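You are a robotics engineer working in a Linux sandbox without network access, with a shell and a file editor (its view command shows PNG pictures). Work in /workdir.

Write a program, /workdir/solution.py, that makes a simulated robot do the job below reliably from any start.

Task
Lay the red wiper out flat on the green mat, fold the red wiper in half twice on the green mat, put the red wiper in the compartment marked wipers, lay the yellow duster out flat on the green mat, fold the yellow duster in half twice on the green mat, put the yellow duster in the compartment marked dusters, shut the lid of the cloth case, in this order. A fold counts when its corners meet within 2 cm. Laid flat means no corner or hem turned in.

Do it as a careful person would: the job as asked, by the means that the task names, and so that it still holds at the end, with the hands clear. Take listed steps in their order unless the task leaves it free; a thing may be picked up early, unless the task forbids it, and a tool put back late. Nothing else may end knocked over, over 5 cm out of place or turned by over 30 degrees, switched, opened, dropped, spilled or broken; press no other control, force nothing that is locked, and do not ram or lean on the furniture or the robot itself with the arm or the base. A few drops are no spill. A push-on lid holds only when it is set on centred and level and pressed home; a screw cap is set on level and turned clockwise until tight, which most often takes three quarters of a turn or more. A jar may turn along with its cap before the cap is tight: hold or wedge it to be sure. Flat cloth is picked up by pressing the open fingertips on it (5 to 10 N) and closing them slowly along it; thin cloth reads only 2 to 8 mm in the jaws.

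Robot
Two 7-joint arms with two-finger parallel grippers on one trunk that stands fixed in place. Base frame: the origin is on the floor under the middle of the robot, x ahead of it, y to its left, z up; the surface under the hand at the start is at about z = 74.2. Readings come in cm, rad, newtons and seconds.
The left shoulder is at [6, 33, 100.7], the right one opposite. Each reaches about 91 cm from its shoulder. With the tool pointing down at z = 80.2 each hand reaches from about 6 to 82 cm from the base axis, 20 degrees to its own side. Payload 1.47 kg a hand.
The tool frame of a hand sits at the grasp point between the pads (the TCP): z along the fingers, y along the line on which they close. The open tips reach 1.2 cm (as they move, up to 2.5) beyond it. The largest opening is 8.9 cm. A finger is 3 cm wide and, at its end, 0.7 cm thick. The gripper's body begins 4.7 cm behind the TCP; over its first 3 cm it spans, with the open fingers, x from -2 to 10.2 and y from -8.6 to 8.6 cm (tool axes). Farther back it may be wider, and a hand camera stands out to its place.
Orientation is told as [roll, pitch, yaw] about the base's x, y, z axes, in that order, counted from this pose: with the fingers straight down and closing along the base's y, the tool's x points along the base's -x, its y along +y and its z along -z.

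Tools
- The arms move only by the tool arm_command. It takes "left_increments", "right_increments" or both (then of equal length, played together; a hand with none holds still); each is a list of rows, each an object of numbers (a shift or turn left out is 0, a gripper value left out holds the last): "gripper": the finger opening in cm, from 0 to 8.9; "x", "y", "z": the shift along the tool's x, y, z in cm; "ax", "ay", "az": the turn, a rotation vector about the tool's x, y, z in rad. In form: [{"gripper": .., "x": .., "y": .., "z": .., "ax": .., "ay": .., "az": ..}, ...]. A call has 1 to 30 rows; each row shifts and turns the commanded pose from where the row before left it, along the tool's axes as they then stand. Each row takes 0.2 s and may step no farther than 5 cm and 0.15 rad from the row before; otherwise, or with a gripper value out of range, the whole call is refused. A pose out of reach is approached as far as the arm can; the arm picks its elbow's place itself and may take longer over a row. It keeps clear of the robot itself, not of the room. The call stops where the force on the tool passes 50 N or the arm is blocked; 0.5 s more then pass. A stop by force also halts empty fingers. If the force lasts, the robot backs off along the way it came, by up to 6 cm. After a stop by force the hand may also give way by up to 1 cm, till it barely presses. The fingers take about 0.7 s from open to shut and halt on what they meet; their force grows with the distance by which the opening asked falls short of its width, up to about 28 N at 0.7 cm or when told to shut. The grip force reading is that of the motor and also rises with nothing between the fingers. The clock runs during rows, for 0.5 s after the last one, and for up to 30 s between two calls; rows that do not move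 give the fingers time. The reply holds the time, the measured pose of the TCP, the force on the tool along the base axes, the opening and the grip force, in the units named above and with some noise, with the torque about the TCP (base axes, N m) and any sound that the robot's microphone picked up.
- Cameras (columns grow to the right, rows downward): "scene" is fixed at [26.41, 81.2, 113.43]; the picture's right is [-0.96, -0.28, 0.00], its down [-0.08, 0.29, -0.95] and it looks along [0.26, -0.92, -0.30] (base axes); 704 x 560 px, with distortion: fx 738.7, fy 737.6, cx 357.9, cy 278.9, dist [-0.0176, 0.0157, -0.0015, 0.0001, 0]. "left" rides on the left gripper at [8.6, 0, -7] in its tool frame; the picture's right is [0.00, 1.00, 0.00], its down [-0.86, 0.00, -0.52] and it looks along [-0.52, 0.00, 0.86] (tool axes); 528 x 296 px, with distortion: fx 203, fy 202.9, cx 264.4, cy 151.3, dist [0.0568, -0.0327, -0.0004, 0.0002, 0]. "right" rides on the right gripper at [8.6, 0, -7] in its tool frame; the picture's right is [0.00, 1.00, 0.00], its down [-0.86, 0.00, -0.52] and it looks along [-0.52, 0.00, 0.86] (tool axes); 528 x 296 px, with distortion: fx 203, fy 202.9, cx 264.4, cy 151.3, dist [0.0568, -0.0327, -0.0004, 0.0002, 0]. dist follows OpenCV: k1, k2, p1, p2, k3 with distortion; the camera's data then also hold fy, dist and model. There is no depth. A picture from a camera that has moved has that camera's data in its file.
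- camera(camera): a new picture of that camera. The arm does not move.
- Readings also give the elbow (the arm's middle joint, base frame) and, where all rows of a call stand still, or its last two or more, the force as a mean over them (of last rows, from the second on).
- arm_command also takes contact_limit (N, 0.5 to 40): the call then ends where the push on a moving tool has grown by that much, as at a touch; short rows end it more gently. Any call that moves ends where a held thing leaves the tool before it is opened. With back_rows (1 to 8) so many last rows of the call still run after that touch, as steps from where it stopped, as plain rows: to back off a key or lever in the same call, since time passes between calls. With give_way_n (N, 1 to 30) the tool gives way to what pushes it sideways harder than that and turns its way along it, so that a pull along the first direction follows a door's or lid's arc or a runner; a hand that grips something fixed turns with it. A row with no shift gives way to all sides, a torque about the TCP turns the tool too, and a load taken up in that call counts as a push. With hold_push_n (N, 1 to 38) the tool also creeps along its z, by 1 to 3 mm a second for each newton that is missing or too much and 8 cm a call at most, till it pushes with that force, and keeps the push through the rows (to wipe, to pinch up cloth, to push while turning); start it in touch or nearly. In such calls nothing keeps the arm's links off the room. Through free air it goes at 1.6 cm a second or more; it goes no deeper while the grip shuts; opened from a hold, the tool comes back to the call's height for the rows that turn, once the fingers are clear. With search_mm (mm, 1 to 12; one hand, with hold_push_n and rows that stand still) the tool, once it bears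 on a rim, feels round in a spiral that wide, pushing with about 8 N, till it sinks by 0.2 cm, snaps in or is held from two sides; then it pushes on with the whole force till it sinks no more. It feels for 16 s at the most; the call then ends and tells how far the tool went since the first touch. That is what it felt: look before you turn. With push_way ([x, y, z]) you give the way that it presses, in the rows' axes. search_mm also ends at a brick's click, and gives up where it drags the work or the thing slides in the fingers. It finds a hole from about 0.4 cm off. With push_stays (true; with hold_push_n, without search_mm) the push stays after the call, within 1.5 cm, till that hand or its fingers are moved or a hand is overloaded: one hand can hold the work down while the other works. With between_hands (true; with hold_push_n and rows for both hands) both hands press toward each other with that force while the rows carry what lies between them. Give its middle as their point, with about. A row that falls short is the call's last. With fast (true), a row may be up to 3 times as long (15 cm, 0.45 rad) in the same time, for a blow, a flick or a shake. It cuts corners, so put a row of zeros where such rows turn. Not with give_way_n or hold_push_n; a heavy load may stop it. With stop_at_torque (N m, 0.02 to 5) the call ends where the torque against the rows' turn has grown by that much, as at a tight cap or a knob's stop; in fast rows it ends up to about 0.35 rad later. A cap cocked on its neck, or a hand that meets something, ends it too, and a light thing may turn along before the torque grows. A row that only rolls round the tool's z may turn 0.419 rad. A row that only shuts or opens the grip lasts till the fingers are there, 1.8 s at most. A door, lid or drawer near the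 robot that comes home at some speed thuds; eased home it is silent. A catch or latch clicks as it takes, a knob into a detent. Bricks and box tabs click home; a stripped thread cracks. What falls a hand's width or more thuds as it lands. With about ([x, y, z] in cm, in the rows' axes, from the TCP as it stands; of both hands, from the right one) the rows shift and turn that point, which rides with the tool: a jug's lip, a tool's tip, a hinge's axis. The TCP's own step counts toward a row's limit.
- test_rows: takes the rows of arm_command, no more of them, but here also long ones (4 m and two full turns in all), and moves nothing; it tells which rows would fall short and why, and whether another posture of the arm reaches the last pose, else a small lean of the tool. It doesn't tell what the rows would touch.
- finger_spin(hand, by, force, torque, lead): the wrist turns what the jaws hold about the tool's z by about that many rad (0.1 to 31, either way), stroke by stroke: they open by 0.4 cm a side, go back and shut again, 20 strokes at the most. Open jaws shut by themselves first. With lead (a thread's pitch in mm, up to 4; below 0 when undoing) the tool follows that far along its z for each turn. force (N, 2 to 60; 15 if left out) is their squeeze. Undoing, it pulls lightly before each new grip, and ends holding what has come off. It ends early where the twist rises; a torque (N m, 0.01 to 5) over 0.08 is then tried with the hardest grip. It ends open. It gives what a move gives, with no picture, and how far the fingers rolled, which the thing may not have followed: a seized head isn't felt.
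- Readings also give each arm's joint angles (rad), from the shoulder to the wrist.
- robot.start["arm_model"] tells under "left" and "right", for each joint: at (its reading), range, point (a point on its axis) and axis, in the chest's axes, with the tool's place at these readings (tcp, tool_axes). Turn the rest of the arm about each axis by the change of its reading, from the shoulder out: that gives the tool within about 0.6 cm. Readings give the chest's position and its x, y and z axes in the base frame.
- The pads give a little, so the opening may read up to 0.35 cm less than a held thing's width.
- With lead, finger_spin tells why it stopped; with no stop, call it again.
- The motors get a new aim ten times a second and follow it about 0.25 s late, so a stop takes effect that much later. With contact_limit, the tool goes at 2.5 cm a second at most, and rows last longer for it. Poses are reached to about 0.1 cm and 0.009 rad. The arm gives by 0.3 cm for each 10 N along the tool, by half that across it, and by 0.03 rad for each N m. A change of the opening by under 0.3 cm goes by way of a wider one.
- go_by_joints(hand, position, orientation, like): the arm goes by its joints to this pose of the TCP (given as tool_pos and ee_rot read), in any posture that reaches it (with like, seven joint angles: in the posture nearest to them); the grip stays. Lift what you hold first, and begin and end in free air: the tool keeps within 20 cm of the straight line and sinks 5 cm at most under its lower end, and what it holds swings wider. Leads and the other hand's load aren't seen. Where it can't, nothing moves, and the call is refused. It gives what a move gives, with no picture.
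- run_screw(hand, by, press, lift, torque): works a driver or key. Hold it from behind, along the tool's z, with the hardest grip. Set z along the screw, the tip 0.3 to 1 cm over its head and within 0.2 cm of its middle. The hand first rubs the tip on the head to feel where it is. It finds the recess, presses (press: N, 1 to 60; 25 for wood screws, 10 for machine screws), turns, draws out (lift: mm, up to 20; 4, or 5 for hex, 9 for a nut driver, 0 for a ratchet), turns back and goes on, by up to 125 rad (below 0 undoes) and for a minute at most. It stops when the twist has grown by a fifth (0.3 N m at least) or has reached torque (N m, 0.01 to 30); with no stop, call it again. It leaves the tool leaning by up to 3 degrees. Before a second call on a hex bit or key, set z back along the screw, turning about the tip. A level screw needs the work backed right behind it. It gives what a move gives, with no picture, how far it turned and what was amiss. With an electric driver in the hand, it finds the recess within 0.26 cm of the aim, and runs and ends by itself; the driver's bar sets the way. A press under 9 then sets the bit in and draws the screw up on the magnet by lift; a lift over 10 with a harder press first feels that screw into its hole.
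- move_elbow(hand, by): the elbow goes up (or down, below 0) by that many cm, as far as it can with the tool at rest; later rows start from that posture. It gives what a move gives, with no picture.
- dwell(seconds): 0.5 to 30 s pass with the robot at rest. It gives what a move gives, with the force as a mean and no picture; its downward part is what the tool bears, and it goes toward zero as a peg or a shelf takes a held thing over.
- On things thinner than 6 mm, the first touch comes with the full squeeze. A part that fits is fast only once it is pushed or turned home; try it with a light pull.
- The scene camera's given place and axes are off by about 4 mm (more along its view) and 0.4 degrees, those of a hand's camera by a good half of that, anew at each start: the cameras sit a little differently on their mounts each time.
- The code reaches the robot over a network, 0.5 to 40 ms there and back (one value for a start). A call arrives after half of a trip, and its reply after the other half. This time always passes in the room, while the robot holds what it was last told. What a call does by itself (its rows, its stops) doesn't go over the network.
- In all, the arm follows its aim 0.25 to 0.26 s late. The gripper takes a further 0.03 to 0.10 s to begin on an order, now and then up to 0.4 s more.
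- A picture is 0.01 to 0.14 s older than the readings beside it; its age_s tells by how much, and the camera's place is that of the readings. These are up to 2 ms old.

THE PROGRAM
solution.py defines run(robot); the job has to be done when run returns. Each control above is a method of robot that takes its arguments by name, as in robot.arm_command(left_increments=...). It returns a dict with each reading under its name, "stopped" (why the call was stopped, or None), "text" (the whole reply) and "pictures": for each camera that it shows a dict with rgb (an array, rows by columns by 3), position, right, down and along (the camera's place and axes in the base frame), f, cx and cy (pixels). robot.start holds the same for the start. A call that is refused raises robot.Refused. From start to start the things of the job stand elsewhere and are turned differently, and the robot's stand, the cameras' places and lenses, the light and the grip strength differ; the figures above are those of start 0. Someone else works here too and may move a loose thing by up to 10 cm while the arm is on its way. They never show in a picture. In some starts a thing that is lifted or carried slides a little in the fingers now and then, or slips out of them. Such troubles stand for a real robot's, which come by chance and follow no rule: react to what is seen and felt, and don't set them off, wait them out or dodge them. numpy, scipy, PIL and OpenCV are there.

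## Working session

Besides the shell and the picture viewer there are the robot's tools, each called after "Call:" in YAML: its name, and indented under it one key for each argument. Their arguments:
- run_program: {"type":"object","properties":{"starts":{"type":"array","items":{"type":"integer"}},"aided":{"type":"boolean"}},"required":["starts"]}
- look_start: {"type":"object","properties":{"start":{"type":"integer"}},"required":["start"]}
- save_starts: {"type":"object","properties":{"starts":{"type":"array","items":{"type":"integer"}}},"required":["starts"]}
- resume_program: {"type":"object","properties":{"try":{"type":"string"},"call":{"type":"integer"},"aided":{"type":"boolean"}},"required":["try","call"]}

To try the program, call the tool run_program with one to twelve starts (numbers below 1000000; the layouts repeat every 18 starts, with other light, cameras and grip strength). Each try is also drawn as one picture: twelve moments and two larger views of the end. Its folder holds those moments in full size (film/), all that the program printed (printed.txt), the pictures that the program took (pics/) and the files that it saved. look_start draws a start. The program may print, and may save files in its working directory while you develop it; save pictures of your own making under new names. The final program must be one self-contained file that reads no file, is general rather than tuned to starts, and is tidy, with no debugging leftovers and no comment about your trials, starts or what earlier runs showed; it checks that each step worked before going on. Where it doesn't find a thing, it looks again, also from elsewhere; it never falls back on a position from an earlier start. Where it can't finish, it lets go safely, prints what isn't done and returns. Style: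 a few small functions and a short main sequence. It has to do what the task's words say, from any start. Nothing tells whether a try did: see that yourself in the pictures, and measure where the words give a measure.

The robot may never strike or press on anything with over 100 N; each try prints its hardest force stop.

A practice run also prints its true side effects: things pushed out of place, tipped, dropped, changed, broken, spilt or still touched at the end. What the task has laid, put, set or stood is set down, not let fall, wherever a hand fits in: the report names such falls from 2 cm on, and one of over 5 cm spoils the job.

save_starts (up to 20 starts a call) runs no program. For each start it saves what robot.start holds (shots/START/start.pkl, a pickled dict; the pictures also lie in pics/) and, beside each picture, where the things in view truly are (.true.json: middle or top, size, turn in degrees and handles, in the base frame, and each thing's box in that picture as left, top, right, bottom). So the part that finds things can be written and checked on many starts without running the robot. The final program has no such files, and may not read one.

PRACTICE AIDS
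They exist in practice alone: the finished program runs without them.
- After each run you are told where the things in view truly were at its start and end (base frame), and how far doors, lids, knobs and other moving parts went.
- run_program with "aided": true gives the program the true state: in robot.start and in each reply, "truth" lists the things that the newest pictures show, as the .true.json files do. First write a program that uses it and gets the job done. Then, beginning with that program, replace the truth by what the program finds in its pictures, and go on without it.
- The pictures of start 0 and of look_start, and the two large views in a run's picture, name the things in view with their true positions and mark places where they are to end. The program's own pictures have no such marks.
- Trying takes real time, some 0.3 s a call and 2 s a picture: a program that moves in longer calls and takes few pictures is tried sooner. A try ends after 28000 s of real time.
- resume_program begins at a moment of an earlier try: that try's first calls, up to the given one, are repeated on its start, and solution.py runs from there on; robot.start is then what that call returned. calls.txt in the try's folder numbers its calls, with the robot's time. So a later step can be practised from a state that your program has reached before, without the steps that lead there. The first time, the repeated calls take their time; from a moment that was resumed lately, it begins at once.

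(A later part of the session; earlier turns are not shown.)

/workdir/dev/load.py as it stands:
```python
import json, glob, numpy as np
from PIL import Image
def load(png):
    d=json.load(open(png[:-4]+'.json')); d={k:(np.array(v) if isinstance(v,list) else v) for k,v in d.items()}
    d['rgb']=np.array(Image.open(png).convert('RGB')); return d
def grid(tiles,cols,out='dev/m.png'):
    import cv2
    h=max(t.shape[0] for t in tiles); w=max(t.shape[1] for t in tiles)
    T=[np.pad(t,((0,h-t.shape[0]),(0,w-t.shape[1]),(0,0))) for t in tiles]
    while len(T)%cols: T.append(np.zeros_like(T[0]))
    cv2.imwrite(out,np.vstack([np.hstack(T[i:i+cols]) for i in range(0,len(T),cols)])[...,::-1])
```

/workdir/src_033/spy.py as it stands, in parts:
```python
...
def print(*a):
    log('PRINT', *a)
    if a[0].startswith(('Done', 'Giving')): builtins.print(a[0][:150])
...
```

```bash
cd /workdir; cat dev/fin.py; cat dev/sheet.py; for s in 2028 2024; do echo == $s; cut -c1-170 runs/033_start$s/printed.txt | head -40; done; ls runs | tail -14; nproc
```

```text
# packets in a final-build run, found from the pictures alone
import sys,glob,json,pickle; A=sys.argv[1:]
exec(open('/workdir/dev/cl.py').read().split("if __name__")[0]); exec(open('/workdir/src/b_case.py').read()); exec(open('/workdir/src/c_cloth.py').read())
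from multiprocessing import Pool
def show(v,c,z,R,sc):
    s=np.arange(R,-R,-1/sc); P=np.dstack([c[0]+s[:,None]+0*s[None],c[1]+s[None]+0*s[:,None],np.full((len(s),len(s)),z)])
    im=np.dstack([v.sample(v.camera['rgb'][...,i],P) for i in range(3)]); g=im.mean(-1,keepdims=True); return np.uint8(np.clip(im+1.6*(g-cv2.GaussianBlur(g,(0,0),sc*.4)[...,None]),0,255)).copy()
def one(d):
    out=[]; st=d.split('start')[1]
    for f in sorted(glob.glob(d+'/pics/*_right.png'),key=lambda f:int(f.split('/')[-1].split('_')[0])):
        j=json.load(open(f[:-3]+'json')); h=j['position'][2]-TABLE
        if not(24<h<28 or 32<h<36) or j['along'][2]>-.97: continue
        v=View(load(f)); aimed=np.array(j['position'][:2])
        os_=[(c,Outline(v,c,TABLE+(.6 if h<30 else .9))) for c in('red','yellow')]; c,o=min(os_,key=lambda o:np.linalg.norm(o[1].middle-aimed) if o[1].found else 99)
        if not o.found or o.area>345: continue
        case=v.colour['blue'][100:200,170:360].mean()>.08; z=TABLE+(1.0 if case else .6); o=Outline(v,c,z); sense=1 if c=='red' else -1
        ang=o.bends(.5)[0]; P=o.edge[(ang==minimum_filter1d(ang,5,mode='wrap'))&(ang<2.5)]-o.middle
        G=[P[(P*[-sense,s]>[2,4.3]).all(1)] for s in(1,-1)]; sp=[cdist(g,g).max(initial=0) for g in G]
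        out.append(dict(id=f"{st}#{f.split('/')[-1].split('_')[0]}",f=f,c=c,where='case' if case else 'mat' if h<30 else 'mat2',L=np.r_[o.lengths(X),o.lengths(Y)],box=max(cv2.minAreaRect(np.float32(o.edge))[1]),hol=cdist(o.frame(),o.edge).min(1).max(),sp=sp,ok=o.is_square(SIDE/2) and max(sp)<=2,im=show(v,o.middle,z,10,11),big=show(v,o.middle,z,9.5,16),mid=o.middle))
    return out
if __name__=='__main__':
    with Pool(6) as p: R=sum(p.map(one,sorted(glob.glob(f'/workdir/runs/{A[0]}_*'))),[])
    pickle.dump(R,open(f'/workdir/dev/fin{A[0]}.pkl','wb'))
    for c in('red','yellow'):
        for w in('mat','mat2','case'):
            S=[r for r in R if r['c']==c and r['where']==w]; print(c,w,sum(r['ok'] for r in S),len(S),np.median([r['L'] for r in S],0).round(2))
    T=[]
    for r in sorted([r for r in R if not r['ok']],key=lambda r:(r['where'],r['c'])):
        im=r['im'].copy(); cv2.putText(im,f"{r['id']} {r['where']} {r['sp'][0]:.1f} {r['sp'][1]:.1f}",(25,100),0,.42,(0,0,255)); cv2.putText(im,' '.join('%.1f'%x for x in r['L']),(35,118),0,.42,(0,0,255)); cv2.putText(im,'b%.1f h%.1f'%(r['box'],r['hol']),(55,136),0,.42,(0,0,255)); T.append(im)
    grid(T,9,'/workdir/dev/m.png')
import sys,glob,json,cv2,numpy as np
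exec(open('/workdir/dev/load.py').read())
d=sys.argv[1]; F=sorted(glob.glob(f'/workdir/runs/{d}/pics/*.png'),key=lambda f:int(f.split('/')[-1].split('_')[0])); T=[]
F=F[int(sys.argv[2]):int(sys.argv[3]) or None:int(sys.argv[4]) if len(sys.argv)>4 else 1]
for f in F:
    c=load(f); im=cv2.resize(np.uint8(c['rgb']),(316,177)); cv2.putText(im,f.split('/')[-1][:-4]+' '+str(np.int32(c['position']).tolist()),(3,12),0,.42,(255,0,255)); T.append(im)
grid(T,6,'/workdir/dev/m.png')
== 2028
move_case: a move was stopped (stopped in row 17 (right hand): the force on the tool passed its limit at 50 N (the readings are from after the stop); the commanded pose i
laying out the red cloth: the cloth offers no second hold; going on
laying out the red cloth: the cloth offers no second hold; going on
laying out the red cloth: a hand has no cloth; going on
laying out the red cloth: the cloth offers no second hold; going on
laying out the red cloth: a move was stopped (stopped in row 4 (right hand): the held thing left the tool; the commanded pose is now the measured one); going on
laying out the red cloth: a move was stopped (stopped in row 6 (left hand): the held thing left the tool; the commanded pose is now the measured one); going on
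laying out the red cloth: a move was stopped (stopped in row 7 (left hand): the held thing left the tool; the commanded pose is now the measured one); going on
laying out the red cloth: a move was stopped (stopped in row 7 (left hand): the held thing left the tool; the commanded pose is now the measured one); going on
laying out the red cloth: a move was stopped (stopped in row 7 (left hand): the held thing left the tool; the commanded pose is now the measured one); going on
laying out the red cloth: a move was stopped (stopped in row 7 (left hand): the held thing left the tool; the commanded pose is now the measured one); going on
laying out the red cloth: a move was stopped (stopped in row 16 (left hand): the held thing left the tool; the commanded pose is now the measured one); going on
laying out the red cloth: a move was stopped (stopped in row 3 (left hand): the held thing left the tool; the commanded pose is now the measured one); going on
laying out the red cloth: a move was stopped (stopped in row 9 (left hand): the held thing left the tool; the commanded pose is now the measured one); going on
laying out the red cloth: a move was stopped (stopped in row 13 (left hand): the held thing left the tool; the commanded pose is now the measured one); going on
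laying out the red cloth: a move was stopped (stopped in row 8 (left hand): the held thing left the tool; the commanded pose is now the measured one); going on
laying out the red cloth: a move was stopped (stopped in row 13 (left hand): the held thing left the tool; the commanded pose is now the measured one); going on
laying out the red cloth: a move was stopped (stopped in row 12 (left hand): the arm was blocked; the commanded pose is now the measured one); going on
laying out the red cloth: a move was stopped (stopped in row 11 (left hand): the held thing left the tool; the commanded pose is now the measured one); going on
laying out the red cloth: a move was stopped (stopped in row 6 (right hand): the held thing left the tool; the commanded pose is now the measured one); going on
laying out the red cloth: the left arm fell short; going on
laying out the red cloth: the left arm fell short; going on
laying out the red cloth: the left arm fell short; going on
laying out the red cloth: the left arm fell short; going on
laying out the red cloth: the left arm fell short; going on
laying out the red cloth: the left arm fell short; going on
laying out the red cloth: the left arm fell short; going on
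laying out the red cloth: the left arm fell short; going on
laying out the red cloth: the left arm fell short; going on
laying out the red cloth: the left arm fell short; going on
laying out the red cloth: the left arm fell short; going on
laying out the red cloth: the left arm fell short; going on
laying out the red cloth: the left arm fell short; going on
laying out the red cloth: the left arm fell short; going on
Giving up, as the red cloth does not come to lie flat. Not done: fold and stow the red wiper; fold and stow the yellow duster; put the case back and shut its lid.
== 2024
laying out the red cloth: the cloth offers no second hold; going on
the red cloth: a move was stopped (stopped in row 3 (right hand): the held thing left the tool; the commanded pose is now the measured one); laying it out anew
the red cloth: a move was stopped (stopped in row 15 (right hand): the force on the tool passed its limit at 50 N (the readings are from after the stop); the commanded po
the red cloth: the packet's corners do not meet; laying it out anew
laying out the red cloth: a move was stopped (stopped in row 3 (right hand): the held thing left the tool; the commanded pose is now the measured one); going on
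laying out the red cloth: a hand has no cloth; going on
laying out the red cloth: the cloth offers no second hold; going on
laying out the red cloth: the cloth offers no second hold; going on
laying out the red cloth: the cloth offers no second hold; going on
the red cloth: the jaws do not hold both hems; laying it out anew
the red cloth: the packet's corners do not meet; laying it out anew
the red cloth: the strip's lower hem cannot be bared; laying it out anew
the red cloth: the packet's corners do not meet; laying it out anew
laying out the red cloth: the cloth offers no second hold; going on
laying out the red cloth: the cloth offers no second hold; going on
laying out the red cloth: a move was stopped (stopped in row 3 (left hand): the held thing left the tool; the commanded pose is now the measured one); going on
laying out the yellow cloth: the cloth offers no second hold; going on
laying out the yellow cloth: the cloth offers no second hold; going on
the yellow cloth: a hand has no cloth; laying it out anew
the yellow cloth: a move was stopped (stopped in row 3 (right hand): the held thing left the tool; the commanded pose is now the measured one); laying it out anew
the yellow cloth: a move was stopped (stopped in row 12 (left hand): the held thing left the tool; the commanded pose is now the measured one); laying it out anew
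the yellow cloth: the packet's corners do not meet; laying it out anew
laying out the yellow cloth: a move was stopped (stopped in row 7 (right hand): the held thing left the tool; the commanded pose is now the measured one); going on
laying out the yellow cloth: a move was stopped (stopped in row 5 (right hand): the held thing left the tool; the commanded pose is now the measured one); going on
laying out the yellow cloth: a move was stopped (stopped in row 4 (left hand): the held thing left the tool; the commanded pose is now the measured one); going on
laying out the yellow cloth: a move was stopped (stopped in row 3 (left hand): the held thing left the tool; the commanded pose is now the measured one); going on
laying out the yellow cloth: a move was stopped (stopped in row 4 (left hand): the held thing left the tool; the commanded pose is now the measured one); going on
laying out the yellow cloth: a move was stopped (stopped in row 4 (left hand): the held thing left the tool; the commanded pose is now the measured one); going on
laying out the yellow cloth: a move was stopped (stopped in row 5 (left hand): the held thing left the tool; the commanded pose is now the measured one); going on
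laying out the yellow cloth: a move was stopped (stopped in row 4 (left hand): the force on the tool passed its limit at 50 N (the readings are from after the stop); the 
laying out the yellow cloth: a move was stopped (stopped in row 4 (left hand): the held thing left the tool; the commanded pose is now the measured one); going on
laying out the yellow cloth: a move was stopped (stopped in row 6 (left hand): the held thing left the tool; the commanded pose is now the measured one); going on
laying out the yellow cloth: a move was stopped (stopped in row 8 (left hand): the held thing left the tool; the commanded pose is now the measured one); going on
laying out the yellow cloth: a move was stopped (stopped in row 10 (left hand): the held thing left the tool; the commanded pose is now the measured one); going on
laying out the yellow cloth: a move was stopped (stopped in row 28 (left hand): the held thing left the tool; the commanded pose is now the measured one); going on
laying out the yellow cloth: a move was stopped (stopped in row 6 (left hand): the held thing left the tool; the commanded pose is now the measured one); going on
laying out the yellow cloth: a move was stopped (stopped in row 7 (left hand): the held thing left the tool; the commanded pose is now the measured one); going on
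laying out the yellow cloth: a move was stopped (stopped in row 16 (left hand): the held thing left the tool; the commanded pose is now the measured one); going on
laying out the yellow cloth: a move was stopped (stopped in row 11 (left hand): the arm was blocked; the commanded pose is now the measured one); going on
laying out the yellow cloth: a move was stopped (stopped in row 9 (left hand): the held thing left the tool; the commanded pose is now the measured one); going on
032_start8
032_start9
033_start2016
033_start2017
033_start2019
033_start2020
033_start2021
033_start2024
033_start2026
033_start2027
033_start2028
033_start2029
033_start2031
033_start2032
2
```

```bash
cd /workdir; cat src/b_case.py | sed -n 1,236p
```

```text
# ---------------------------------------------------------------- the mat and the case

MAT_HALF = 21.2
CASE_HALF = np.array([9.7, 19.2])   # half its depth (front to hinge) and half its length
CASE_HEIGHT = 4.5
HINGE = np.array([9.9, 4.7])        # from the middle of the foot: backward, up
LID = 20.9
LID_OPEN = np.radians(110)
FORK = 5.8                          # the opening with which the fingers straddle the lid


def find_mat(views):
    """The middle of the green mat, or None unless the pictures show all of its sides."""
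    points = from_cells(np.argwhere(opened(sum(v.from_above(v.colour["green"]) for v in views) > 0.6, 7)))
    if len(points) * CELL ** 2 > 300:
        low, high = np.percentile(points, 0.1, axis=0), np.percentile(points, 99.9, axis=0)
        if np.abs((high - low) / 2 - MAT_HALF).max() < 1.5:
            return (low + high) / 2


def mat_border(view, mat):
    """The picture's points where the mat meets the bare table."""
    green, near_table = opened(view.colour["green"], 3), grown(view.colour["pale"], 7) & view.clear
    steps = [np.argwhere((np.diff(green, axis=a) != 0) & np.delete(near_table, 0, a)) + 0.5 * np.eye(2)[a] for a in (0, 1)]
    pixels = np.vstack(steps)[:, ::-1]
    pixels = pixels[np.abs(pixels[:, 0] - view.camera["cx"]) < 0.9 * view.camera["f"]]
    return pixels[np.abs(np.abs(on_plane(view.camera, pixels, TABLE) - mat).max(1) - MAT_HALF) < 1.5]


def calibrate(rig, mat):
    """Finds how the right camera really sits, and the mat's exact place, from pictures taken with the hand turned three ways."""
    rig.mounts["right"] = np.zeros(6)
    views = [rig.look_down(mat + [0, side], 44, CLEAR, turn) for side, turn in
             ((min(-10, -16 - mat[1]), 1.9), (-2, np.pi), (min(8, 5 - mat[1]), 4.7))]
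    borders = [(v.camera, mat_border(v, mat)) for v in views]
    if min(len(pixels) for _, pixels in borders) < 150:
        raise Trouble("too little of the mat is to be seen")

    def misfit(x):
        points = np.vstack([on_plane(remounted(camera, x[:6]), pixels, TABLE) for camera, pixels in borders]) - x[6:8]
        off = np.abs(points @ np.column_stack([way(x[10]), leftward(way(x[10]))])) - x[8:10]
        return np.r_[off.max(1), 20 * x[:3], 0.3 * x[3:6]]

    fit = least_squares(misfit, np.r_[np.zeros(6), mat, MAT_HALF, MAT_HALF, 0], loss="soft_l1", f_scale=0.15).x
    rig.mounts["right"], mat[:] = fit[:6], fit[6:8]


def on_case(case, points):
    """Points (toward the hinge, along it, up) of a case (x, y, turn, angle of the lid), in the base frame."""
    points, back = np.asarray(points, float), way(case[2])
    return np.concatenate([case[:2] + points[..., :1] * back + points[..., 1:2] * leftward(back),
                           TABLE - 0.1 + points[..., 2:]], -1)


def in_case(case, points):
    """Points of the table's plan, as distances toward the case's hinge and along it."""
    return (points - case[:2]) @ np.column_stack([way(case[2]), leftward(way(case[2]))])


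def on_lid(angle, out, side):
    return np.array([HINGE[0] - out * np.cos(angle), side, HINGE[1] + out * np.sin(angle)])


def case_faces(angle):
    """The outlines of the case's foot, walls and lid, in its own frame."""
    ring = np.array([[-1, -1], [-1, 1], [1, 1], [1, -1]]) * CASE_HALF
    faces = [[[*p, 0] for p in ring]]
    faces += [[[*a, 0], [*b, 0], [*b, CASE_HEIGHT], [*a, CASE_HEIGHT]] for a, b in zip(ring, np.roll(ring, 1, 0))]
    faces += [[on_lid(angle, out, side * CASE_HALF[1]) for out, side in ((0, -1), (0, 1), (LID, 1), (LID, -1))]]
    faces = np.array(faces, float)
    share = np.linspace(0, 1, 6, endpoint=False)[:, None]
    return (faces[:, :, None] * (1 - share) + np.roll(faces, -1, 1)[:, :, None] * share).reshape(len(faces), -1, 3)


def case_evidence(view):
    """+1 where the picture shows the case or what lies in it, -1 where it shows something else."""
    blue = opened(view.colour["blue"], 3)
    outlines, _ = cv2.findContours(blue, cv2.RETR_EXTERNAL, cv2.CHAIN_APPROX_SIMPLE)
    solid = cv2.drawContours(np.zeros_like(blue), outlines, -1, 1, -1) > 0
    other = view.colour["pale"] | view.colour["green"]
    return (np.where(solid, 1, np.where(other, -1, 0)) * view.clear).astype(np.float32)


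def case_shadow(view, case):
    """The share of each pixel that a case would cover."""
    drawn = np.zeros(view.clear.shape, np.uint8)
    for outline in view.pixels(on_case(case, case_faces(case[3])))[0]:
        cv2.fillPoly(drawn, [np.int32(np.clip(outline, -2000, 2000) * 16)], 255, cv2.LINE_AA, 4)
    return drawn / np.float32(255)


def case_overlap(views, case):
    """The overlap, from 0 to 1, of a case standing there with the patch that the pictures show in its place."""
    both = either = 0
    for view in views:
        signs, drawn = case_evidence(view), case_shadow(view, case) > 0.5
        parts = cv2.connectedComponents(np.uint8(signs > 0))[1]
        patch = np.isin(parts, parts[drawn & (signs > 0)])
        both, either = both + (patch & drawn).sum(), either + (patch | drawn & (signs < 0)).sum()
    return both / max(either, 3000)


def rough_cases(views, evidence, angle):
    """For every way that the case may be turned, its best place in a coarse search of the whole table."""
    body = [[a, b, 2.0] for a in (-8, 0, 8) for b in (-17, -8, 0, 8, 17)]
    spots = np.array(body + [on_lid(angle, out, b) for out in (9, 18) for b in (-17, -8, 0, 8, 17)])
    maps = {z: sum(v.from_above(e, TABLE + z) for v, e in zip(views, evidence)) for z in set(spots[:, 2])}
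    places = np.stack(np.meshgrid(np.arange(34, 86, 1.5), np.arange(-70, 30, 1.5)), -1)
    for turn in np.radians(np.arange(0, 360, 10)):
        offsets = on_case(np.array([0, 0, turn]), spots)[:, :2]
        score = sum(maps[z][tuple(np.int32(to_cells(places + d)).transpose(2, 0, 1))] for d, z in zip(offsets, spots[:, 2]))
        yield np.array([*places.reshape(-1, 2)[gaussian_filter(score, 1.5).argmax()], turn, angle])


def fit_case(views, angle=LID_OPEN, overlap=0.93):
    """The case (x, y, turn, angle of the lid) with its lid near an angle, or None unless the pictures bear it out."""
    evidence = [case_evidence(v) for v in views]

    def misfit(case):
        return -sum(cv2.sumElems(case_shadow(view, case) * signs)[0] for view, signs in zip(views, evidence))

    def refined(case, size, lid=0.0):
        simplex = case + np.vstack([np.zeros(4), np.diag([size, size, size / 20, -lid])])
        return minimize(misfit, case, method="Nelder-Mead", options={"initial_simplex": simplex, "xatol": size / 25, "fatol": 5}).x

    case = refined(min((refined(c, 3.0) for c in sorted(rough_cases(views, evidence, angle), key=misfit)[:4]), key=misfit), 0.8)
    swung = refined(refined(case, 2.0, angle / 8), 0.8, angle / 30)
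    case = swung if swung[3] < angle - 0.06 else case
    seen = np.any([v.sample(v.clear, on_case(case, case_faces(angle)[:1])) > 0.5 for v in views], 0).mean()
    return case if case_overlap(views, case) > overlap and seen > 0.7 else None


def survey(rig):
    """Finds the mat and the case."""
    views = [View(rig.robot.start["pictures"][h]) for h in HANDS] + [rig.look_down(LOOKOUTS[0], 54, CLEAR)]
    for spot in LOOKOUTS[1:]:
        views.append(rig.look_down(spot, 54, CLEAR))
        mat, case = find_mat(views), fit_case(views)
        if mat is not None and case is not None:
            return mat, case
    raise Trouble("the mat or the case is not to be seen")


def find_case(rig, guess):
    """Looks for the open case where it is thought to be, then all over the table."""
    views = []
    for spot in [guess[:2] + [4, 0], *LOOKOUTS]:
        views.append(rig.look_down(spot, 50, CLEAR))
        case = fit_case(views)
        if case is not None and np.linalg.norm(case[:2] - spot) > 12:
            case = fit_case([rig.look_down(case[:2] + [4, 0], 50, CLEAR)])
        if case is not None:
            return case
    raise Trouble("the open case is not to be seen")


def carry_case(rig, case, goal, turning_spot):
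    """Lifts the case a little by its divider, turns it over a free spot and sets it down at the goal."""
    first, last = (aim("right", c[:2] + 2.0 * way(c[2]), TABLE + 4.4, c[2]) for c in (case, goal))
    rig.travel({"right": shifted(first, z=6)}, CLEAR, grip=2.8)
    if case_overlap([rig.look("right")], case) < 0.9 or not rig.move({"right": [first]}, contact_limit=8):
        raise Trouble("the case is no longer where it was seen")
    rig.grip(["right"], 0)
    rig.rise(["right"], 2.0, 5)
    if not rig.holds("right") or rig.state["right_ft_force"][2] > -4:
        raise Trouble("the case has not come up with the hand")
    stops = [pose(turning_spot, first[2], p[3]) for p in (first, last) if abs(last[3] - first[3]) > 0.4] + [last]
    rig.move({"right": [shifted(p, z=2.0) for p in stops]}, 12)
    rig.move({"right": [shifted(last, z=-0.6)]}, contact_limit=14)
    rig.grip(["right"], 2.0)
    rig.rise(["right"], 7)


def move_case(rig, mat, case, goal):
    """Carries the case till it is seen to stand wide open at the goal. The array `case` follows its place."""
    for _ in range(6):
        case[:] = find_case(rig, case)
        if case[3] < LID_OPEN - 0.17:
            swing_lid(rig, mat, case, LID_OPEN + 0.11)
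        elif np.linalg.norm(case[:2] - goal[:2]) < 2 and abs(wrapped(case[2] - goal[2])) < 0.2:
            return
        else:
            carry_case(rig, case, goal, np.array([max(mat[0], 50), mat[1] - 35]))
            case[:3] = goal
    raise Trouble("the case does not get to its place")


def lid_path(hand, case, last, side, slant, flip):
    """The poses by which the open fingers straddle the lid's front edge (side 0) or a side edge, and lead it to a last angle."""
    path = []
    for angle in np.linspace(case[3], last, 22):
        out, under = np.array([-np.cos(angle), 0, np.sin(angle)]), np.array([-np.sin(angle), 0, -np.cos(angle)])
        spot = on_lid(angle, LID - 3 * abs(side), side * CASE_HALF[1])
        finger = unit([0.7 * slant - 0.3, -side, -1] if side else [np.interp(angle, [0.3, 1.57], [0.9, 0]), slant, -1])
        jaw = flip * unit(np.cross(out if side else [0, 1, 0], finger))
        spot -= np.interp(angle, [1.1, 1.57], [FORK / 2, 0]) * jaw * np.sign(jaw @ under)
        spot += (np.interp(angle, [0, 1.2], [1.4, 2.5]) - tips(FORK)) * finger
        place, frame = on_case(case, spot), Rotation.from_euler("z", case[2]).apply([np.cross(jaw, finger), jaw, finger]).T
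        path.append(pose_of(place, frame, bearing(outward(hand, place)) + LEAST_TURN[hand] + np.pi))
    back, away = -6 * axes(path[0])[:, 2], 3.0 * (side * leftward(way(case[2])) if side else -way(case[2]))
    leaving = [shifted(path[-1], away, -1.5), shifted(path[-1], 1.3 * away, 4)] if last < 1 else []
    return [shifted(path[0], back[:2], back[2]), *path, *leaving]


def awkwardness(hand, mat, path):
    """How near a path takes the arm to its limits and to the other arm, and the hand to the table or the wall behind it."""
    hull = np.array([p[:3] + np.array([[11, 0, -7], [0, 7.5, -6], [0, -7.5, -6], [0, 0, -30]]) @ axes(p).T for p in path])
    spans, turn = [stretch(hand, p) for p in path], max(abs(twist(hand, p)) for p in path)
    crowding = 36 - np.linalg.norm(hull - SHOULDER[hand] * [1, -1, 1], axis=-1).min()
    excess = [max(spans) - 61, 30 - min(spans), 10 * (turn - 2.4), crowding, TABLE + 2.5 - hull[..., 2].min(), hull[..., 0].max() - mat[0] - 31]
    return np.maximum(excess, 0).sum() + 0.3 * turn


def swing_lid(rig, mat, case, last):
    """Leads the lid to an angle between the open fingers."""
    plans = [(hand, lid_path(hand, case, last, side, slant, flip), 0.5 * abs(side) + abs(slant))
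             for hand, side, slant, flip in product(HANDS, (0, 1, -1), (0, 0.5, -0.5, 1, -1), (1, -1))]
    hand, path = cheapest([(cost + awkwardness(hand, mat, path), (hand, path)) for hand, path, cost in plans])[1]
    rig.travel({hand: path[0]}, CLEAR, grip=FORK)
    if not (rig.move({hand: path[1:2]}, contact_limit=8) and rig.move({hand: path[2:]}, contact_limit=14)) or last > 1:
        back = -6 * axes(rig.where(hand))[:, 2]
        rig.move({hand: [shifted(rig.where(hand), back[:2], back[2])]}, 8)


def shut_lid(rig, mat, case):
    swing_lid(rig, mat, case, 0.1)
    if not is_shut(rig, case):
        case[:] = find_case(rig, case)
        raise Trouble("the lid is not shut")


def is_shut(rig, case):
    """Whether the case is seen with its lid down and no cloth showing."""
    view = rig.look_down(case[:2] + [4, 0], 50, CLEAR)
    found = fit_case([view], angle=0.0, overlap=0.78)
    return found is not None and max(view.sample(view.colour[c], on_case(found, case_faces(0.0))).mean() for c in ("red", "yellow")) < 0.05
```

```bash
cd /workdir; ls runs/033_start2028 | head; head -5 runs/033_start2028/calls.txt | cut -c1-250; grep -n -i "left the tool\|stopp" runs/033_start2028/calls.txt | head -5 | cut -c1-200; cat src/spy.py | head -60; python3 - <<'E'
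import pickle,numpy as np
R=pickle.load(open('/workdir/dev/fin033.pkl','rb'))
for c in('red','yellow'):
  for w in ('mat','case'):
    print(c,w)
    for r in R:
        if r['c']==c and r['where']==w: print(r['id'],'ok ' if r['ok'] else 'BAD',np.round(r['L'],1),np.round(r['sp'],1),'b%.1f h%.1f'%(r['box'],r['hol']),np.round(r['mid']))
E
```

```text
calls.txt
film
film.png
pics
printed.txt
solution.py
1 0.8 s arm_command
2 1.7 s arm_command
3 7.1 s arm_command
4 12.4 s arm_command
5 15.8 s arm_command


# ================================================================ development hooks
import os, glob, builtins, traceback
START = int(os.getcwd().split('start')[-1].split('_')[0]) if 'start' in os.getcwd() else -1
STRIP_DIR = [1.05]
def snap(rig, hand, name):
    log('SNAP', name); rig.look(hand)
def _r(x):
    if isinstance(x, (np.ndarray, float, np.floating)): return np.round(np.asarray(x, float), 2).tolist()
    if isinstance(x, (tuple, list)): return [_r(y) for y in x]
    if isinstance(x, Outline):
        d = way(STRIP_DIR[0]) if 330 < x.area < 520 else X
        fr = x.ends(d); skew = np.linalg.norm(fr[0,0]-fr[1,1]) - np.linalg.norm(fr[0,1]-fr[1,0])
        return f'area={x.area:.0f} whole={x.whole} mid={_r(x.middle)} short={x.shortages(X).max():.1f}/{x.shortages(Y).max():.1f} size={_r(np.r_[x.lengths(d), x.lengths(leftward(d))])} blunt={len(x.blunt_corners())} flaw={x.flaw():.2f} skew={skew:.2f}'
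    if isinstance(x, dict): return {k: _r(v) for k, v in x.items()}
    return x
def log(*a):
    with open('log.txt', 'a') as f: builtins.print(*[_r(x) for x in a], file=f)
def print(*a):
    log('PRINT', *a)
    if a[0].startswith(('Done', 'Giving')): builtins.print(a[0][:150])
class Spy:
    def __init__(self, robot):
        self.r = robot; self.start = robot.start; self.Refused = robot.Refused; self.n = 0; self.t0 = time.time(); self.truth = {}
    def __getattr__(self, name):
        def call(**kw):
            try: r = getattr(self.r, name)(**kw)
            except self.Refused as e:
                log('REFUSED', name, str(e)[:200]); raise
            self.n += 1
            for t in r.get('truth') or []: self.truth[t['name']] = t
            if name == 'camera':
                log(f'#{self.n} pic', max(glob.glob('pics/*.png'), key=lambda f: int(f[5:].split('_')[0])), *([] if kw['camera'] == 'scene' else [Rig.where(RIG, kw['camera']), RIG.opening(kw['camera'])]))
            elif 'time_s' in r:
                hs = [h for h in HANDS if h + '_increments' in kw or kw.get('hand') == h] or HANDS
                log(f"#{self.n} t={r['time_s']} real={time.time()-self.t0:.0f}", '' if name == 'arm_command' else name, *[f"{h[0]}:{r[h+'_tool_pos']} f={r[h+'_ft_force']} w={r[h+'_gripper_width']} q={np.round(r[h+'_joint angles'],1).tolist()} ez={r[h+'_elbow'][2]:.0f}".replace(', ', ',') for h in hs], str(r['stopped'] or '')[:110], *[l for l in r['text'].split('\n') if 'sound' in l or 'short' in l or 'heard' in l])
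            return r
        return call
def _wrap(name, enter):
    f = globals()[name]
    def g(*a, **k):
        if enter: log('>>', name + (f"{'+-'[int(a[2].sum() < 0)]}{'xy'[int(a[2][1] != 0)]}{a[3]:.0f}" if name == 'drag' else ''))
        out = f(*a, **k)
        if not enter: log('==', name, out, *([(t['centre'], t['yaw']) for t in [RIG.robot.truth.get('cloth case')] if t] if name == 'fit_case' else []))
        if name == 'calibrate': STRIP_DIR[0] = strip_place(a[1])[1]
        if name == 'calibrate': log('MOUNT', json.dumps(RIG.mounts['right'].tolist()), a[1], RIG.robot.truth.get('green mat', {}).get('top'))
        return out
    g.__name__ = name; globals()[name] = g
import json
for _n in 'find_cloth fit_case find_mat is_shut'.split(): _wrap(_n, False)
for _n in 'calibrate carry_case draw_out lay_out drag iron fetch lay_flat fold_first fold_second fold_down take_packet stow swing_lid shut_lid put_away'.split(): _wrap(_n, True)
def closeup(rig, colour, packet, z):
    sense = 1 if colour == 'red' else -1
    fr = packet.frame(); tip = fr[np.argmax(fr @ [-sense, -1])]
    log('CLOSE', tip, z)
    rig.look_down(tip + [2 * sense, 2], 19, LOW if z < TABLE + 0.8 else CLEAR, np.pi if sense < 0 else 2 * np.pi)
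    rig.rise(['right'], 22)
_find_cloth = find_cloth
def find_cloth(rig, colour, spot, distance, height=LOW, z=TABLE + 0.3):
red mat
2016#260 ok  [15.  15.2 15.  14.7] [0. 0.] b15.5 h0.5 [47. -3.]
2016#725 ok  [14.9 15.4 15.7 15. ] [1.3 0. ] b15.8 h1.0 [47. -2.]
2017#240 ok  [15.  15.2 15.9 15. ] [2. 0.] b16.0 h1.7 [47.  3.]
2017#402 ok  [14.9 15.3 15.2 14.8] [0. 0.] b15.3 h0.7 [47.  2.]
2019#201 ok  [15.2 15.6 15.2 15. ] [0. 0.] b15.7 h0.6 [47. -2.]
2019#1195 ok  [15.5 15.7 15.3 14.8] [0. 0.] b15.9 h0.6 [47. -2.]
2020#370 BAD [17.  15.3 14.8 14.2] [0. 0.] b19.6 h6.3 [45.  4.]
2020#487 BAD [13.5 15.1 14.9 15. ] [0. 0.] b15.2 h1.1 [47.  3.]
2020#661 ok  [15.2 15.6 14.6 14.9] [0. 0.] b15.6 h0.8 [47.  2.]
2020#947 ok  [14.8 15.1 15.3 14.9] [1.6 0. ] b15.4 h0.7 [47.  2.]
2021#766 BAD [15.4 15.6 13.6 14.6] [0.  2.7] b16.1 h1.2 [47. -2.]
2021#1010 ok  [15.1 15.2 14.7 14.7] [0. 0.] b15.4 h0.8 [47. -2.]
2021#1331 BAD [15.  15.1 14.5 14.8] [3.1 0. ] b15.8 h1.7 [47. -2.]
2021#1449 ok  [15.  15.  14.5 14.8] [0. 0.] b15.3 h0.7 [47. -2.]
2024#379 ok  [14.6 15.3 15.  14.9] [0. 0.] b15.5 h0.9 [47.  2.]
2024#1040 ok  [14.6 15.5 15.1 14.6] [0. 0.] b15.7 h1.6 [47.  3.]
2024#1386 ok  [15.1 15.6 15.  14.9] [0. 0.] b15.8 h0.7 [47.  3.]
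2024#1729 ok  [15.1 15.7 15.7 14.9] [1.2 0. ] b15.8 h0.8 [47.  3.]
2026#385 ok  [15.7 15.4 15.1 14.9] [0. 0.] b15.8 h0.6 [47.  8.]
2027#619 BAD [14.6 14.7 14.2 14.6] [0.  3.8] b16.0 h2.5 [47.  7.]
2027#1833 ok  [15.  15.5 14.7 14.4] [0.  1.8] b15.5 h1.1 [47.  7.]
2027#2307 ok  [14.9 14.8 15.1 14.6] [0. 0.] b15.5 h0.9 [47.  7.]
2029#213 BAD [17.4 14.6 20.2 15.1] [9.5 0. ] b21.2 h13.0 [45. 10.]
2029#393 ok  [14.6 15.1 14.6 14.5] [0. 0.] b15.1 h1.6 [47.  8.]
2029#751 BAD [15.  14.9 14.5 14.5] [3.8 0. ] b15.7 h1.4 [47.  8.]
2029#994 ok  [14.9 15.3 15.5 14.4] [1.9 0. ] b15.6 h1.5 [47.  8.]
2029#1300 ok  [14.7 15.3 14.6 14.8] [0. 0.] b15.3 h1.0 [47.  8.]
2031#254 ok  [15.2 15.2 15.1 14.4] [0. 0.] b15.4 h0.8 [47. -2.]
2031#434 ok  [14.7 15.4 15.4 15.1] [1.9 0. ] b15.7 h1.0 [47. -2.]
2031#689 ok  [15.2 15.3 15.1 15.1] [0. 0.] b15.6 h1.3 [47. -2.]
2032#268 ok  [14.6 15.1 14.9 14.9] [0. 0.] b15.3 h0.8 [47. -3.]
red case
2016#277 ok  [14.8 14.9 14.7 14.5] [0. 0.] b15.2 h0.5 [47. -3.]
2016#294 BAD [13.9 14.1 13.8 14. ] [0. 0.] b16.7 h2.7 [ 45. -22.]
2016#742 ok  [14.5 15.1 15.5 14.8] [1.4 0. ] b15.6 h1.1 [47. -2.]
2016#757 ok  [15.  15.3 15.9 15. ] [1.9 0. ] b16.0 h1.0 [ 45. -22.]
2017#418 ok  [14.7 14.9 15.  14.5] [0. 0.] b15.1 h0.7 [47.  2.]
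2017#434 ok  [14.7 15.5 15.5 15.1] [0.  1.8] b15.8 h1.1 [ 45. -18.]
2019#221 ok  [14.9 15.3 14.9 14.7] [0. 0.] b15.4 h0.6 [47. -2.]
2019#238 BAD [13.8 15.3 16.  14.7] [0. 0.] b16.0 h1.0 [ 45. -22.]
2019#1213 ok  [15.1 15.3 15.1 14.5] [0. 0.] b15.5 h0.6 [47. -2.]
2019#1229 ok  [15.5 15.9 15.4 15.1] [0. 0.] b16.0 h0.6 [ 45. -22.]
2020#678 ok  [15.  15.3 14.4 14.7] [0. 0.] b15.3 h0.9 [47.  2.]
2020#693 BAD [13.3 15.2 15.6 14.4] [0. 0.] b16.3 h1.6 [ 45. -17.]
2020#964 ok  [14.4 14.8 15.1 14.7] [1.4 0. ] b15.1 h0.8 [47.  2.]
2020#979 ok  [15.2 15.  14.7 15.6] [0. 0.] b16.2 h1.3 [ 45. -17.]
2021#1027 ok  [14.7 14.9 14.5 14.7] [0. 0.] b15.2 h0.9 [47. -2.]
2021#1042 BAD [15.3 15.8 15.1 15.1] [0.  2.4] b16.3 h1.9 [ 46. -22.]
2021#1465 ok  [14.7 14.8 14.4 14.6] [0. 0.] b15.0 h0.7 [47. -2.]
2021#1480 ok  [14.8 15.7 15.4 15.1] [0. 0.] b15.8 h1.2 [ 45. -22.]
2024#398 ok  [14.3 15.1 14.8 14.6] [0. 0.] b15.2 h0.9 [47.  2.]
2024#414 BAD [11.2 14.5 19.3 18.3] [0. 0.] b21.3 h3.5 [ 44. -15.]
2024#1058 ok  [14.3 15.1 14.9 14.3] [0. 0.] b15.3 h1.4 [47.  3.]
2024#1074 ok  [15.3 16.  15.8 15. ] [0. 0.] b16.2 h1.2 [ 46. -17.]
2024#1404 ok  [14.8 15.3 14.8 14.6] [0. 0.] b15.5 h0.6 [47.  3.]
2024#1419 ok  [15.  16.  15.1 15.2] [0. 0.] b16.1 h0.8 [ 45. -17.]
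2024#1745 ok  [14.7 15.4 15.4 14.8] [1.2 0. ] b15.5 h0.8 [47.  3.]
2024#1760 ok  [13.9 15.4 15.1 14.5] [0. 0.] b15.7 h1.3 [ 45. -17.]
2026#401 ok  [15.3 15.1 14.8 14.6] [0. 0.] b15.4 h0.5 [47.  8.]
2026#417 ok  [15.2 14.8 15.2 15.1] [0. 0.] b15.9 h0.8 [ 45. -13.]
2027#1851 ok  [14.8 15.2 14.6 14.2] [0.  1.6] b15.3 h1.1 [47.  7.]
2027#1866 BAD [15.2 13.9 14.2 14.7] [3.3 0. ] b17.0 h2.1 [ 45. -12.]
2027#2325 ok  [14.6 14.6 14.9 14.5] [0. 0.] b15.3 h1.0 [47.  7.]
2027#2341 ok  [14.4 15.  15.3 15. ] [0. 0.] b15.4 h1.0 [ 45. -13.]
2029#412 ok  [14.3 14.9 14.5 14.3] [0. 0.] b15.0 h1.4 [47.  8.]
2029#428 BAD [14.3 15.2 12.  14.4] [0. 0.] b16.5 h2.6 [ 45. -12.]
2029#1011 ok  [14.7 15.1 15.4 14.3] [2. 0.] b15.4 h1.5 [47.  8.]
2029#1026 BAD [14.6 16.1 15.1 14.9] [0. 0.] b16.4 h1.3 [ 46. -12.]
2029#1316 ok  [14.5 15.  14.3 14.6] [0. 0.] b15.1 h1.0 [47.  8.]
2029#1331 ok  [14.8 15.7 14.7 14.8] [0. 0.] b15.8 h0.9 [ 45. -11.]
2031#274 ok  [15.  15.  14.9 14.2] [0. 0.] b15.1 h0.8 [47. -2.]
2031#290 BAD [15.2 15.3 16.2 14.8] [0. 0.] b16.4 h0.9 [ 45. -22.]
2031#452 ok  [14.4 15.2 15.3 14.9] [0. 0.] b15.4 h0.9 [47. -2.]
2031#468 ok  [15.5 15.8 14.9 15.5] [0. 0.] b16.4 h1.1 [ 46. -21.]
2031#708 ok  [14.9 15.  14.8 14.8] [0. 0.] b15.3 h1.2 [47. -2.]
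2031#723 ok  [15.5 15.4 14.2 15.1] [0. 0.] b16.3 h1.6 [ 45. -22.]
2032#285 ok  [14.4 14.8 14.7 14.6] [0. 0.] b15.1 h0.7 [47. -3.]
2032#301 ok  [15.3 14.8 14.7 15.2] [1.9 0. ] b15.6 h1.1 [ 45. -23.]
yellow mat
2016#921 ok  [15.1 15.2 15.  15.3] [0. 0.] b15.4 h1.0 [48. -2.]
2017#626 BAD [13.5 15.1 15.1 14.7] [0. 0.] b15.8 h1.9 [48.  3.]
2017#764 BAD [15.6 15.2 15.1 15.5] [2.6 0. ] b15.6 h0.4 [48.  3.]
2017#869 BAD [16.6 14.8 14.8 18.3] [8.  2.7] b21.0 h9.7 [50.  4.]
2017#955 BAD [15.9 16.5 14.9 14.6] [2.6 0. ] b16.6 h0.7 [49.  2.]
2017#1140 BAD [13.8 15.3 14.7 16.5] [3.2 0. ] b16.8 h2.3 [48.  3.]
2017#1280 BAD [15.  15.8 14.9 14.9] [1.  2.8] b16.0 h1.8 [47.  3.]
2017#1499 ok  [14.6 15.1 15.  15.7] [0. 0.] b15.7 h1.4 [48.  3.]
2017#1808 ok  [15.5 15.  15.1 15.2] [0. 0.] b15.6 h0.6 [48.  2.]
2019#1379 ok  [15.4 15.6 15.4 15.1] [0. 0.] b16.0 h1.1 [48. -2.]
2019#1628 BAD [16.3 16.  15.2 15. ] [0. 0.] b16.5 h1.5 [49. -2.]
2020#1107 BAD [15.  16.3 14.5 15.5] [0.  3.4] b16.4 h1.9 [49.  2.]
2020#1265 BAD [15.5 15.3 15.  15.5] [2.3 0. ] b15.7 h0.7 [48.  2.]
2020#1574 BAD [14.9 15.  15.1 16.7] [2.  2.9] b16.8 h1.6 [48.  3.]
2020#1996 ok  [14.8 15.5 14.6 15. ] [0. 0.] b15.8 h0.7 [48.  3.]
2020#2387 ok  [15.7 15.8 14.7 15.6] [0.  1.7] b15.7 h0.7 [48.  2.]
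2020#2609 ok  [15.5 15.8 14.9 14.9] [0. 0.] b15.8 h0.9 [48.  3.]
2020#3167 BAD [15.6 15.5 15.  15. ] [2.6 0. ] b15.9 h0.8 [48.  3.]
2020#3322 ok  [15.4 15.5 15.1 14.7] [0. 0.] b16.2 h1.1 [48.  3.]
2024#2258 ok  [15.9 15.6 15.4 15.2] [0. 0.] b16.0 h1.0 [48.  3.]
2026#711 ok  [15.6 15.6 15.1 14.9] [0. 0.] b15.8 h0.8 [48.  8.]
2027#2554 ok  [15.3 15.1 14.7 14.7] [0. 0.] b15.5 h0.6 [48.  7.]
2029#1599 ok  [14.8 14.7 14.4 14.9] [0. 0.] b15.1 h0.7 [48.  7.]
2031#881 ok  [15.2 15.2 15.1 15.7] [1.8 0. ] b15.9 h1.4 [48. -2.]
2031#1207 BAD [15.9 16.3 14.9 14.9] [2.9 0. ] b16.3 h1.3 [48. -2.]
2031#1397 BAD [15.5 15.3 15.2 14.9] [3.3 0. ] b15.7 h0.8 [48. -3.]
2031#1696 ok  [15.9 15.6 15.1 15.2] [0. 0.] b16.1 h0.5 [48. -2.]
2032#462 BAD [15.4 15.5 14.4 15. ] [0.  2.4] b15.6 h0.6 [49. -2.]
2032#1023 BAD [18.3 15.  14.2 18.2] [4.2 2. ] b18.6 h4.2 [50. -0.]
2032#1205 ok  [15.7 15.4 14.7 15.2] [0. 0.] b15.7 h0.5 [49. -2.]
yellow case
2016#950 ok  [14.9 15.  14.8 15.1] [0. 0.] b15.2 h1.0 [48. -2.]
2016#968 ok  [15.  15.5 15.1 15.1] [0. 0.] b16.1 h1.6 [ 46. -23.]
2017#1517 ok  [14.3 15.  14.8 15.5] [0. 0.] b15.6 h1.2 [48.  3.]
2017#1532 BAD [14.  15.1 14.7 16.5] [0. 0.] b16.7 h1.8 [ 44. -18.]
2017#1827 ok  [15.2 14.9 14.9 15. ] [0. 0.] b15.4 h0.8 [48.  2.]
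2017#1842 ok  [15.2 15.2 14.9 14.8] [0. 0.] b16.1 h1.4 [ 45. -18.]
2019#1409 ok  [15.1 15.3 15.1 14.8] [0. 0.] b15.6 h0.9 [48. -2.]
2019#1426 BAD [15.3 15.6 15.9 15. ] [0.  2.3] b16.2 h1.6 [ 45. -23.]
2019#1646 ok  [15.7 15.6 14.8 14.7] [0. 0.] b16.0 h1.4 [49. -2.]
2019#1662 BAD [15.5 16.1 15.6 15.1] [0. 0.] b17.0 h1.4 [ 45. -22.]
2020#2028 ok  [14.5 15.2 14.5 14.8] [0. 0.] b15.5 h0.7 [48.  3.]
2020#2043 BAD [14.6 15.4 14.9 14.3] [3.1 1.4] b15.6 h1.3 [ 45. -17.]
2020#2420 ok  [15.2 15.5 14.6 15.3] [0. 0.] b15.5 h0.8 [48.  2.]
2020#2435 BAD [15.  13.7 14.2 14.6] [0. 0.] b16.2 h1.8 [ 45. -17.]
2020#2626 ok  [15.3 15.6 14.6 14.7] [0. 0.] b15.6 h1.0 [48.  3.]
2020#2641 BAD [14.3 15.2 14.7 13.7] [0. 0.] b15.3 h1.6 [ 45. -17.]
2020#3339 ok  [15.2 15.3 14.8 14.6] [0. 0.] b15.9 h1.2 [48.  3.]
2020#3354 ok  [15.3 15.1 14.9 14.6] [0. 0.] b15.4 h0.5 [ 45. -18.]
2026#742 ok  [15.3 15.4 14.9 14.7] [0. 0.] b15.5 h0.7 [48.  8.]
2026#757 ok  [15.2 15.1 15.2 15. ] [0. 0.] b15.5 h0.8 [ 45. -13.]
2027#2573 ok  [15.1 15.  14.6 14.6] [0. 0.] b15.3 h0.5 [48.  7.]
2027#2589 ok  [14.4 15.3 15.1 14.9] [0. 0.] b15.9 h1.2 [ 45. -13.]
2029#1616 ok  [14.6 14.5 14.3 14.8] [0. 0.] b15.0 h0.7 [48.  7.]
2029#1631 ok  [13.8 14.8 14.8 14.9] [0. 0.] b15.4 h1.3 [ 46. -13.]
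2031#900 ok  [15.  15.  15.  15.5] [1.9 0. ] b15.7 h1.4 [48. -2.]
2031#1714 ok  [15.4 15.4 14.9 15. ] [0. 0.] b15.5 h0.6 [48. -2.]
2031#1729 ok  [15.4 15.7 14.9 15.1] [0. 0.] b15.9 h1.1 [ 45. -22.]
2032#1225 ok  [15.3 15.2 14.6 15.1] [0. 0.] b15.4 h0.5 [49. -2.]
2032#1242 ok  [15.5 14.8 15.1 14.7] [0. 0.] b15.8 h1.1 [ 46. -22.]
```

```bash
cd /workdir; python3 - <<'E'
import pickle,numpy as np,cv2
exec(open('/workdir/dev/load.py').read())
R=pickle.load(open('/workdir/dev/fin033.pkl','rb'))
T=[]
for r in R:
    if r['c']=='yellow' and r['where']=='mat' and r['box']<16.7:
        im=r['big'].copy(); cv2.putText(im,f"{r['id']} {r['sp'][0]:.1f} {r['sp'][1]:.1f}",(60,140),0,.5,(0,0,255)); cv2.putText(im,' '.join('%.1f'%x for x in r['L']),(60,160),0,.5,(0,0,255)); T.append(im)
grid(T[:24],6,'/workdir/dev/m1.png')
T=[]
for s in (2016,2017,2019,2020,2026,2027,2029,2031,2032):
    for c in('red','yellow'):
        r=[r for r in R if r['id'].startswith(str(s)) and r['c']==c and r['where']=='case'][-1]
        im=r['big'].copy(); cv2.putText(im,f"{r['id']} {r['sp'][0]:.1f} {r['sp'][1]:.1f}",(60,140),0,.5,(0,0,255)); T.append(im)
grid(T,6,'/workdir/dev/m2.png')
E
```

```text
(no output)
```

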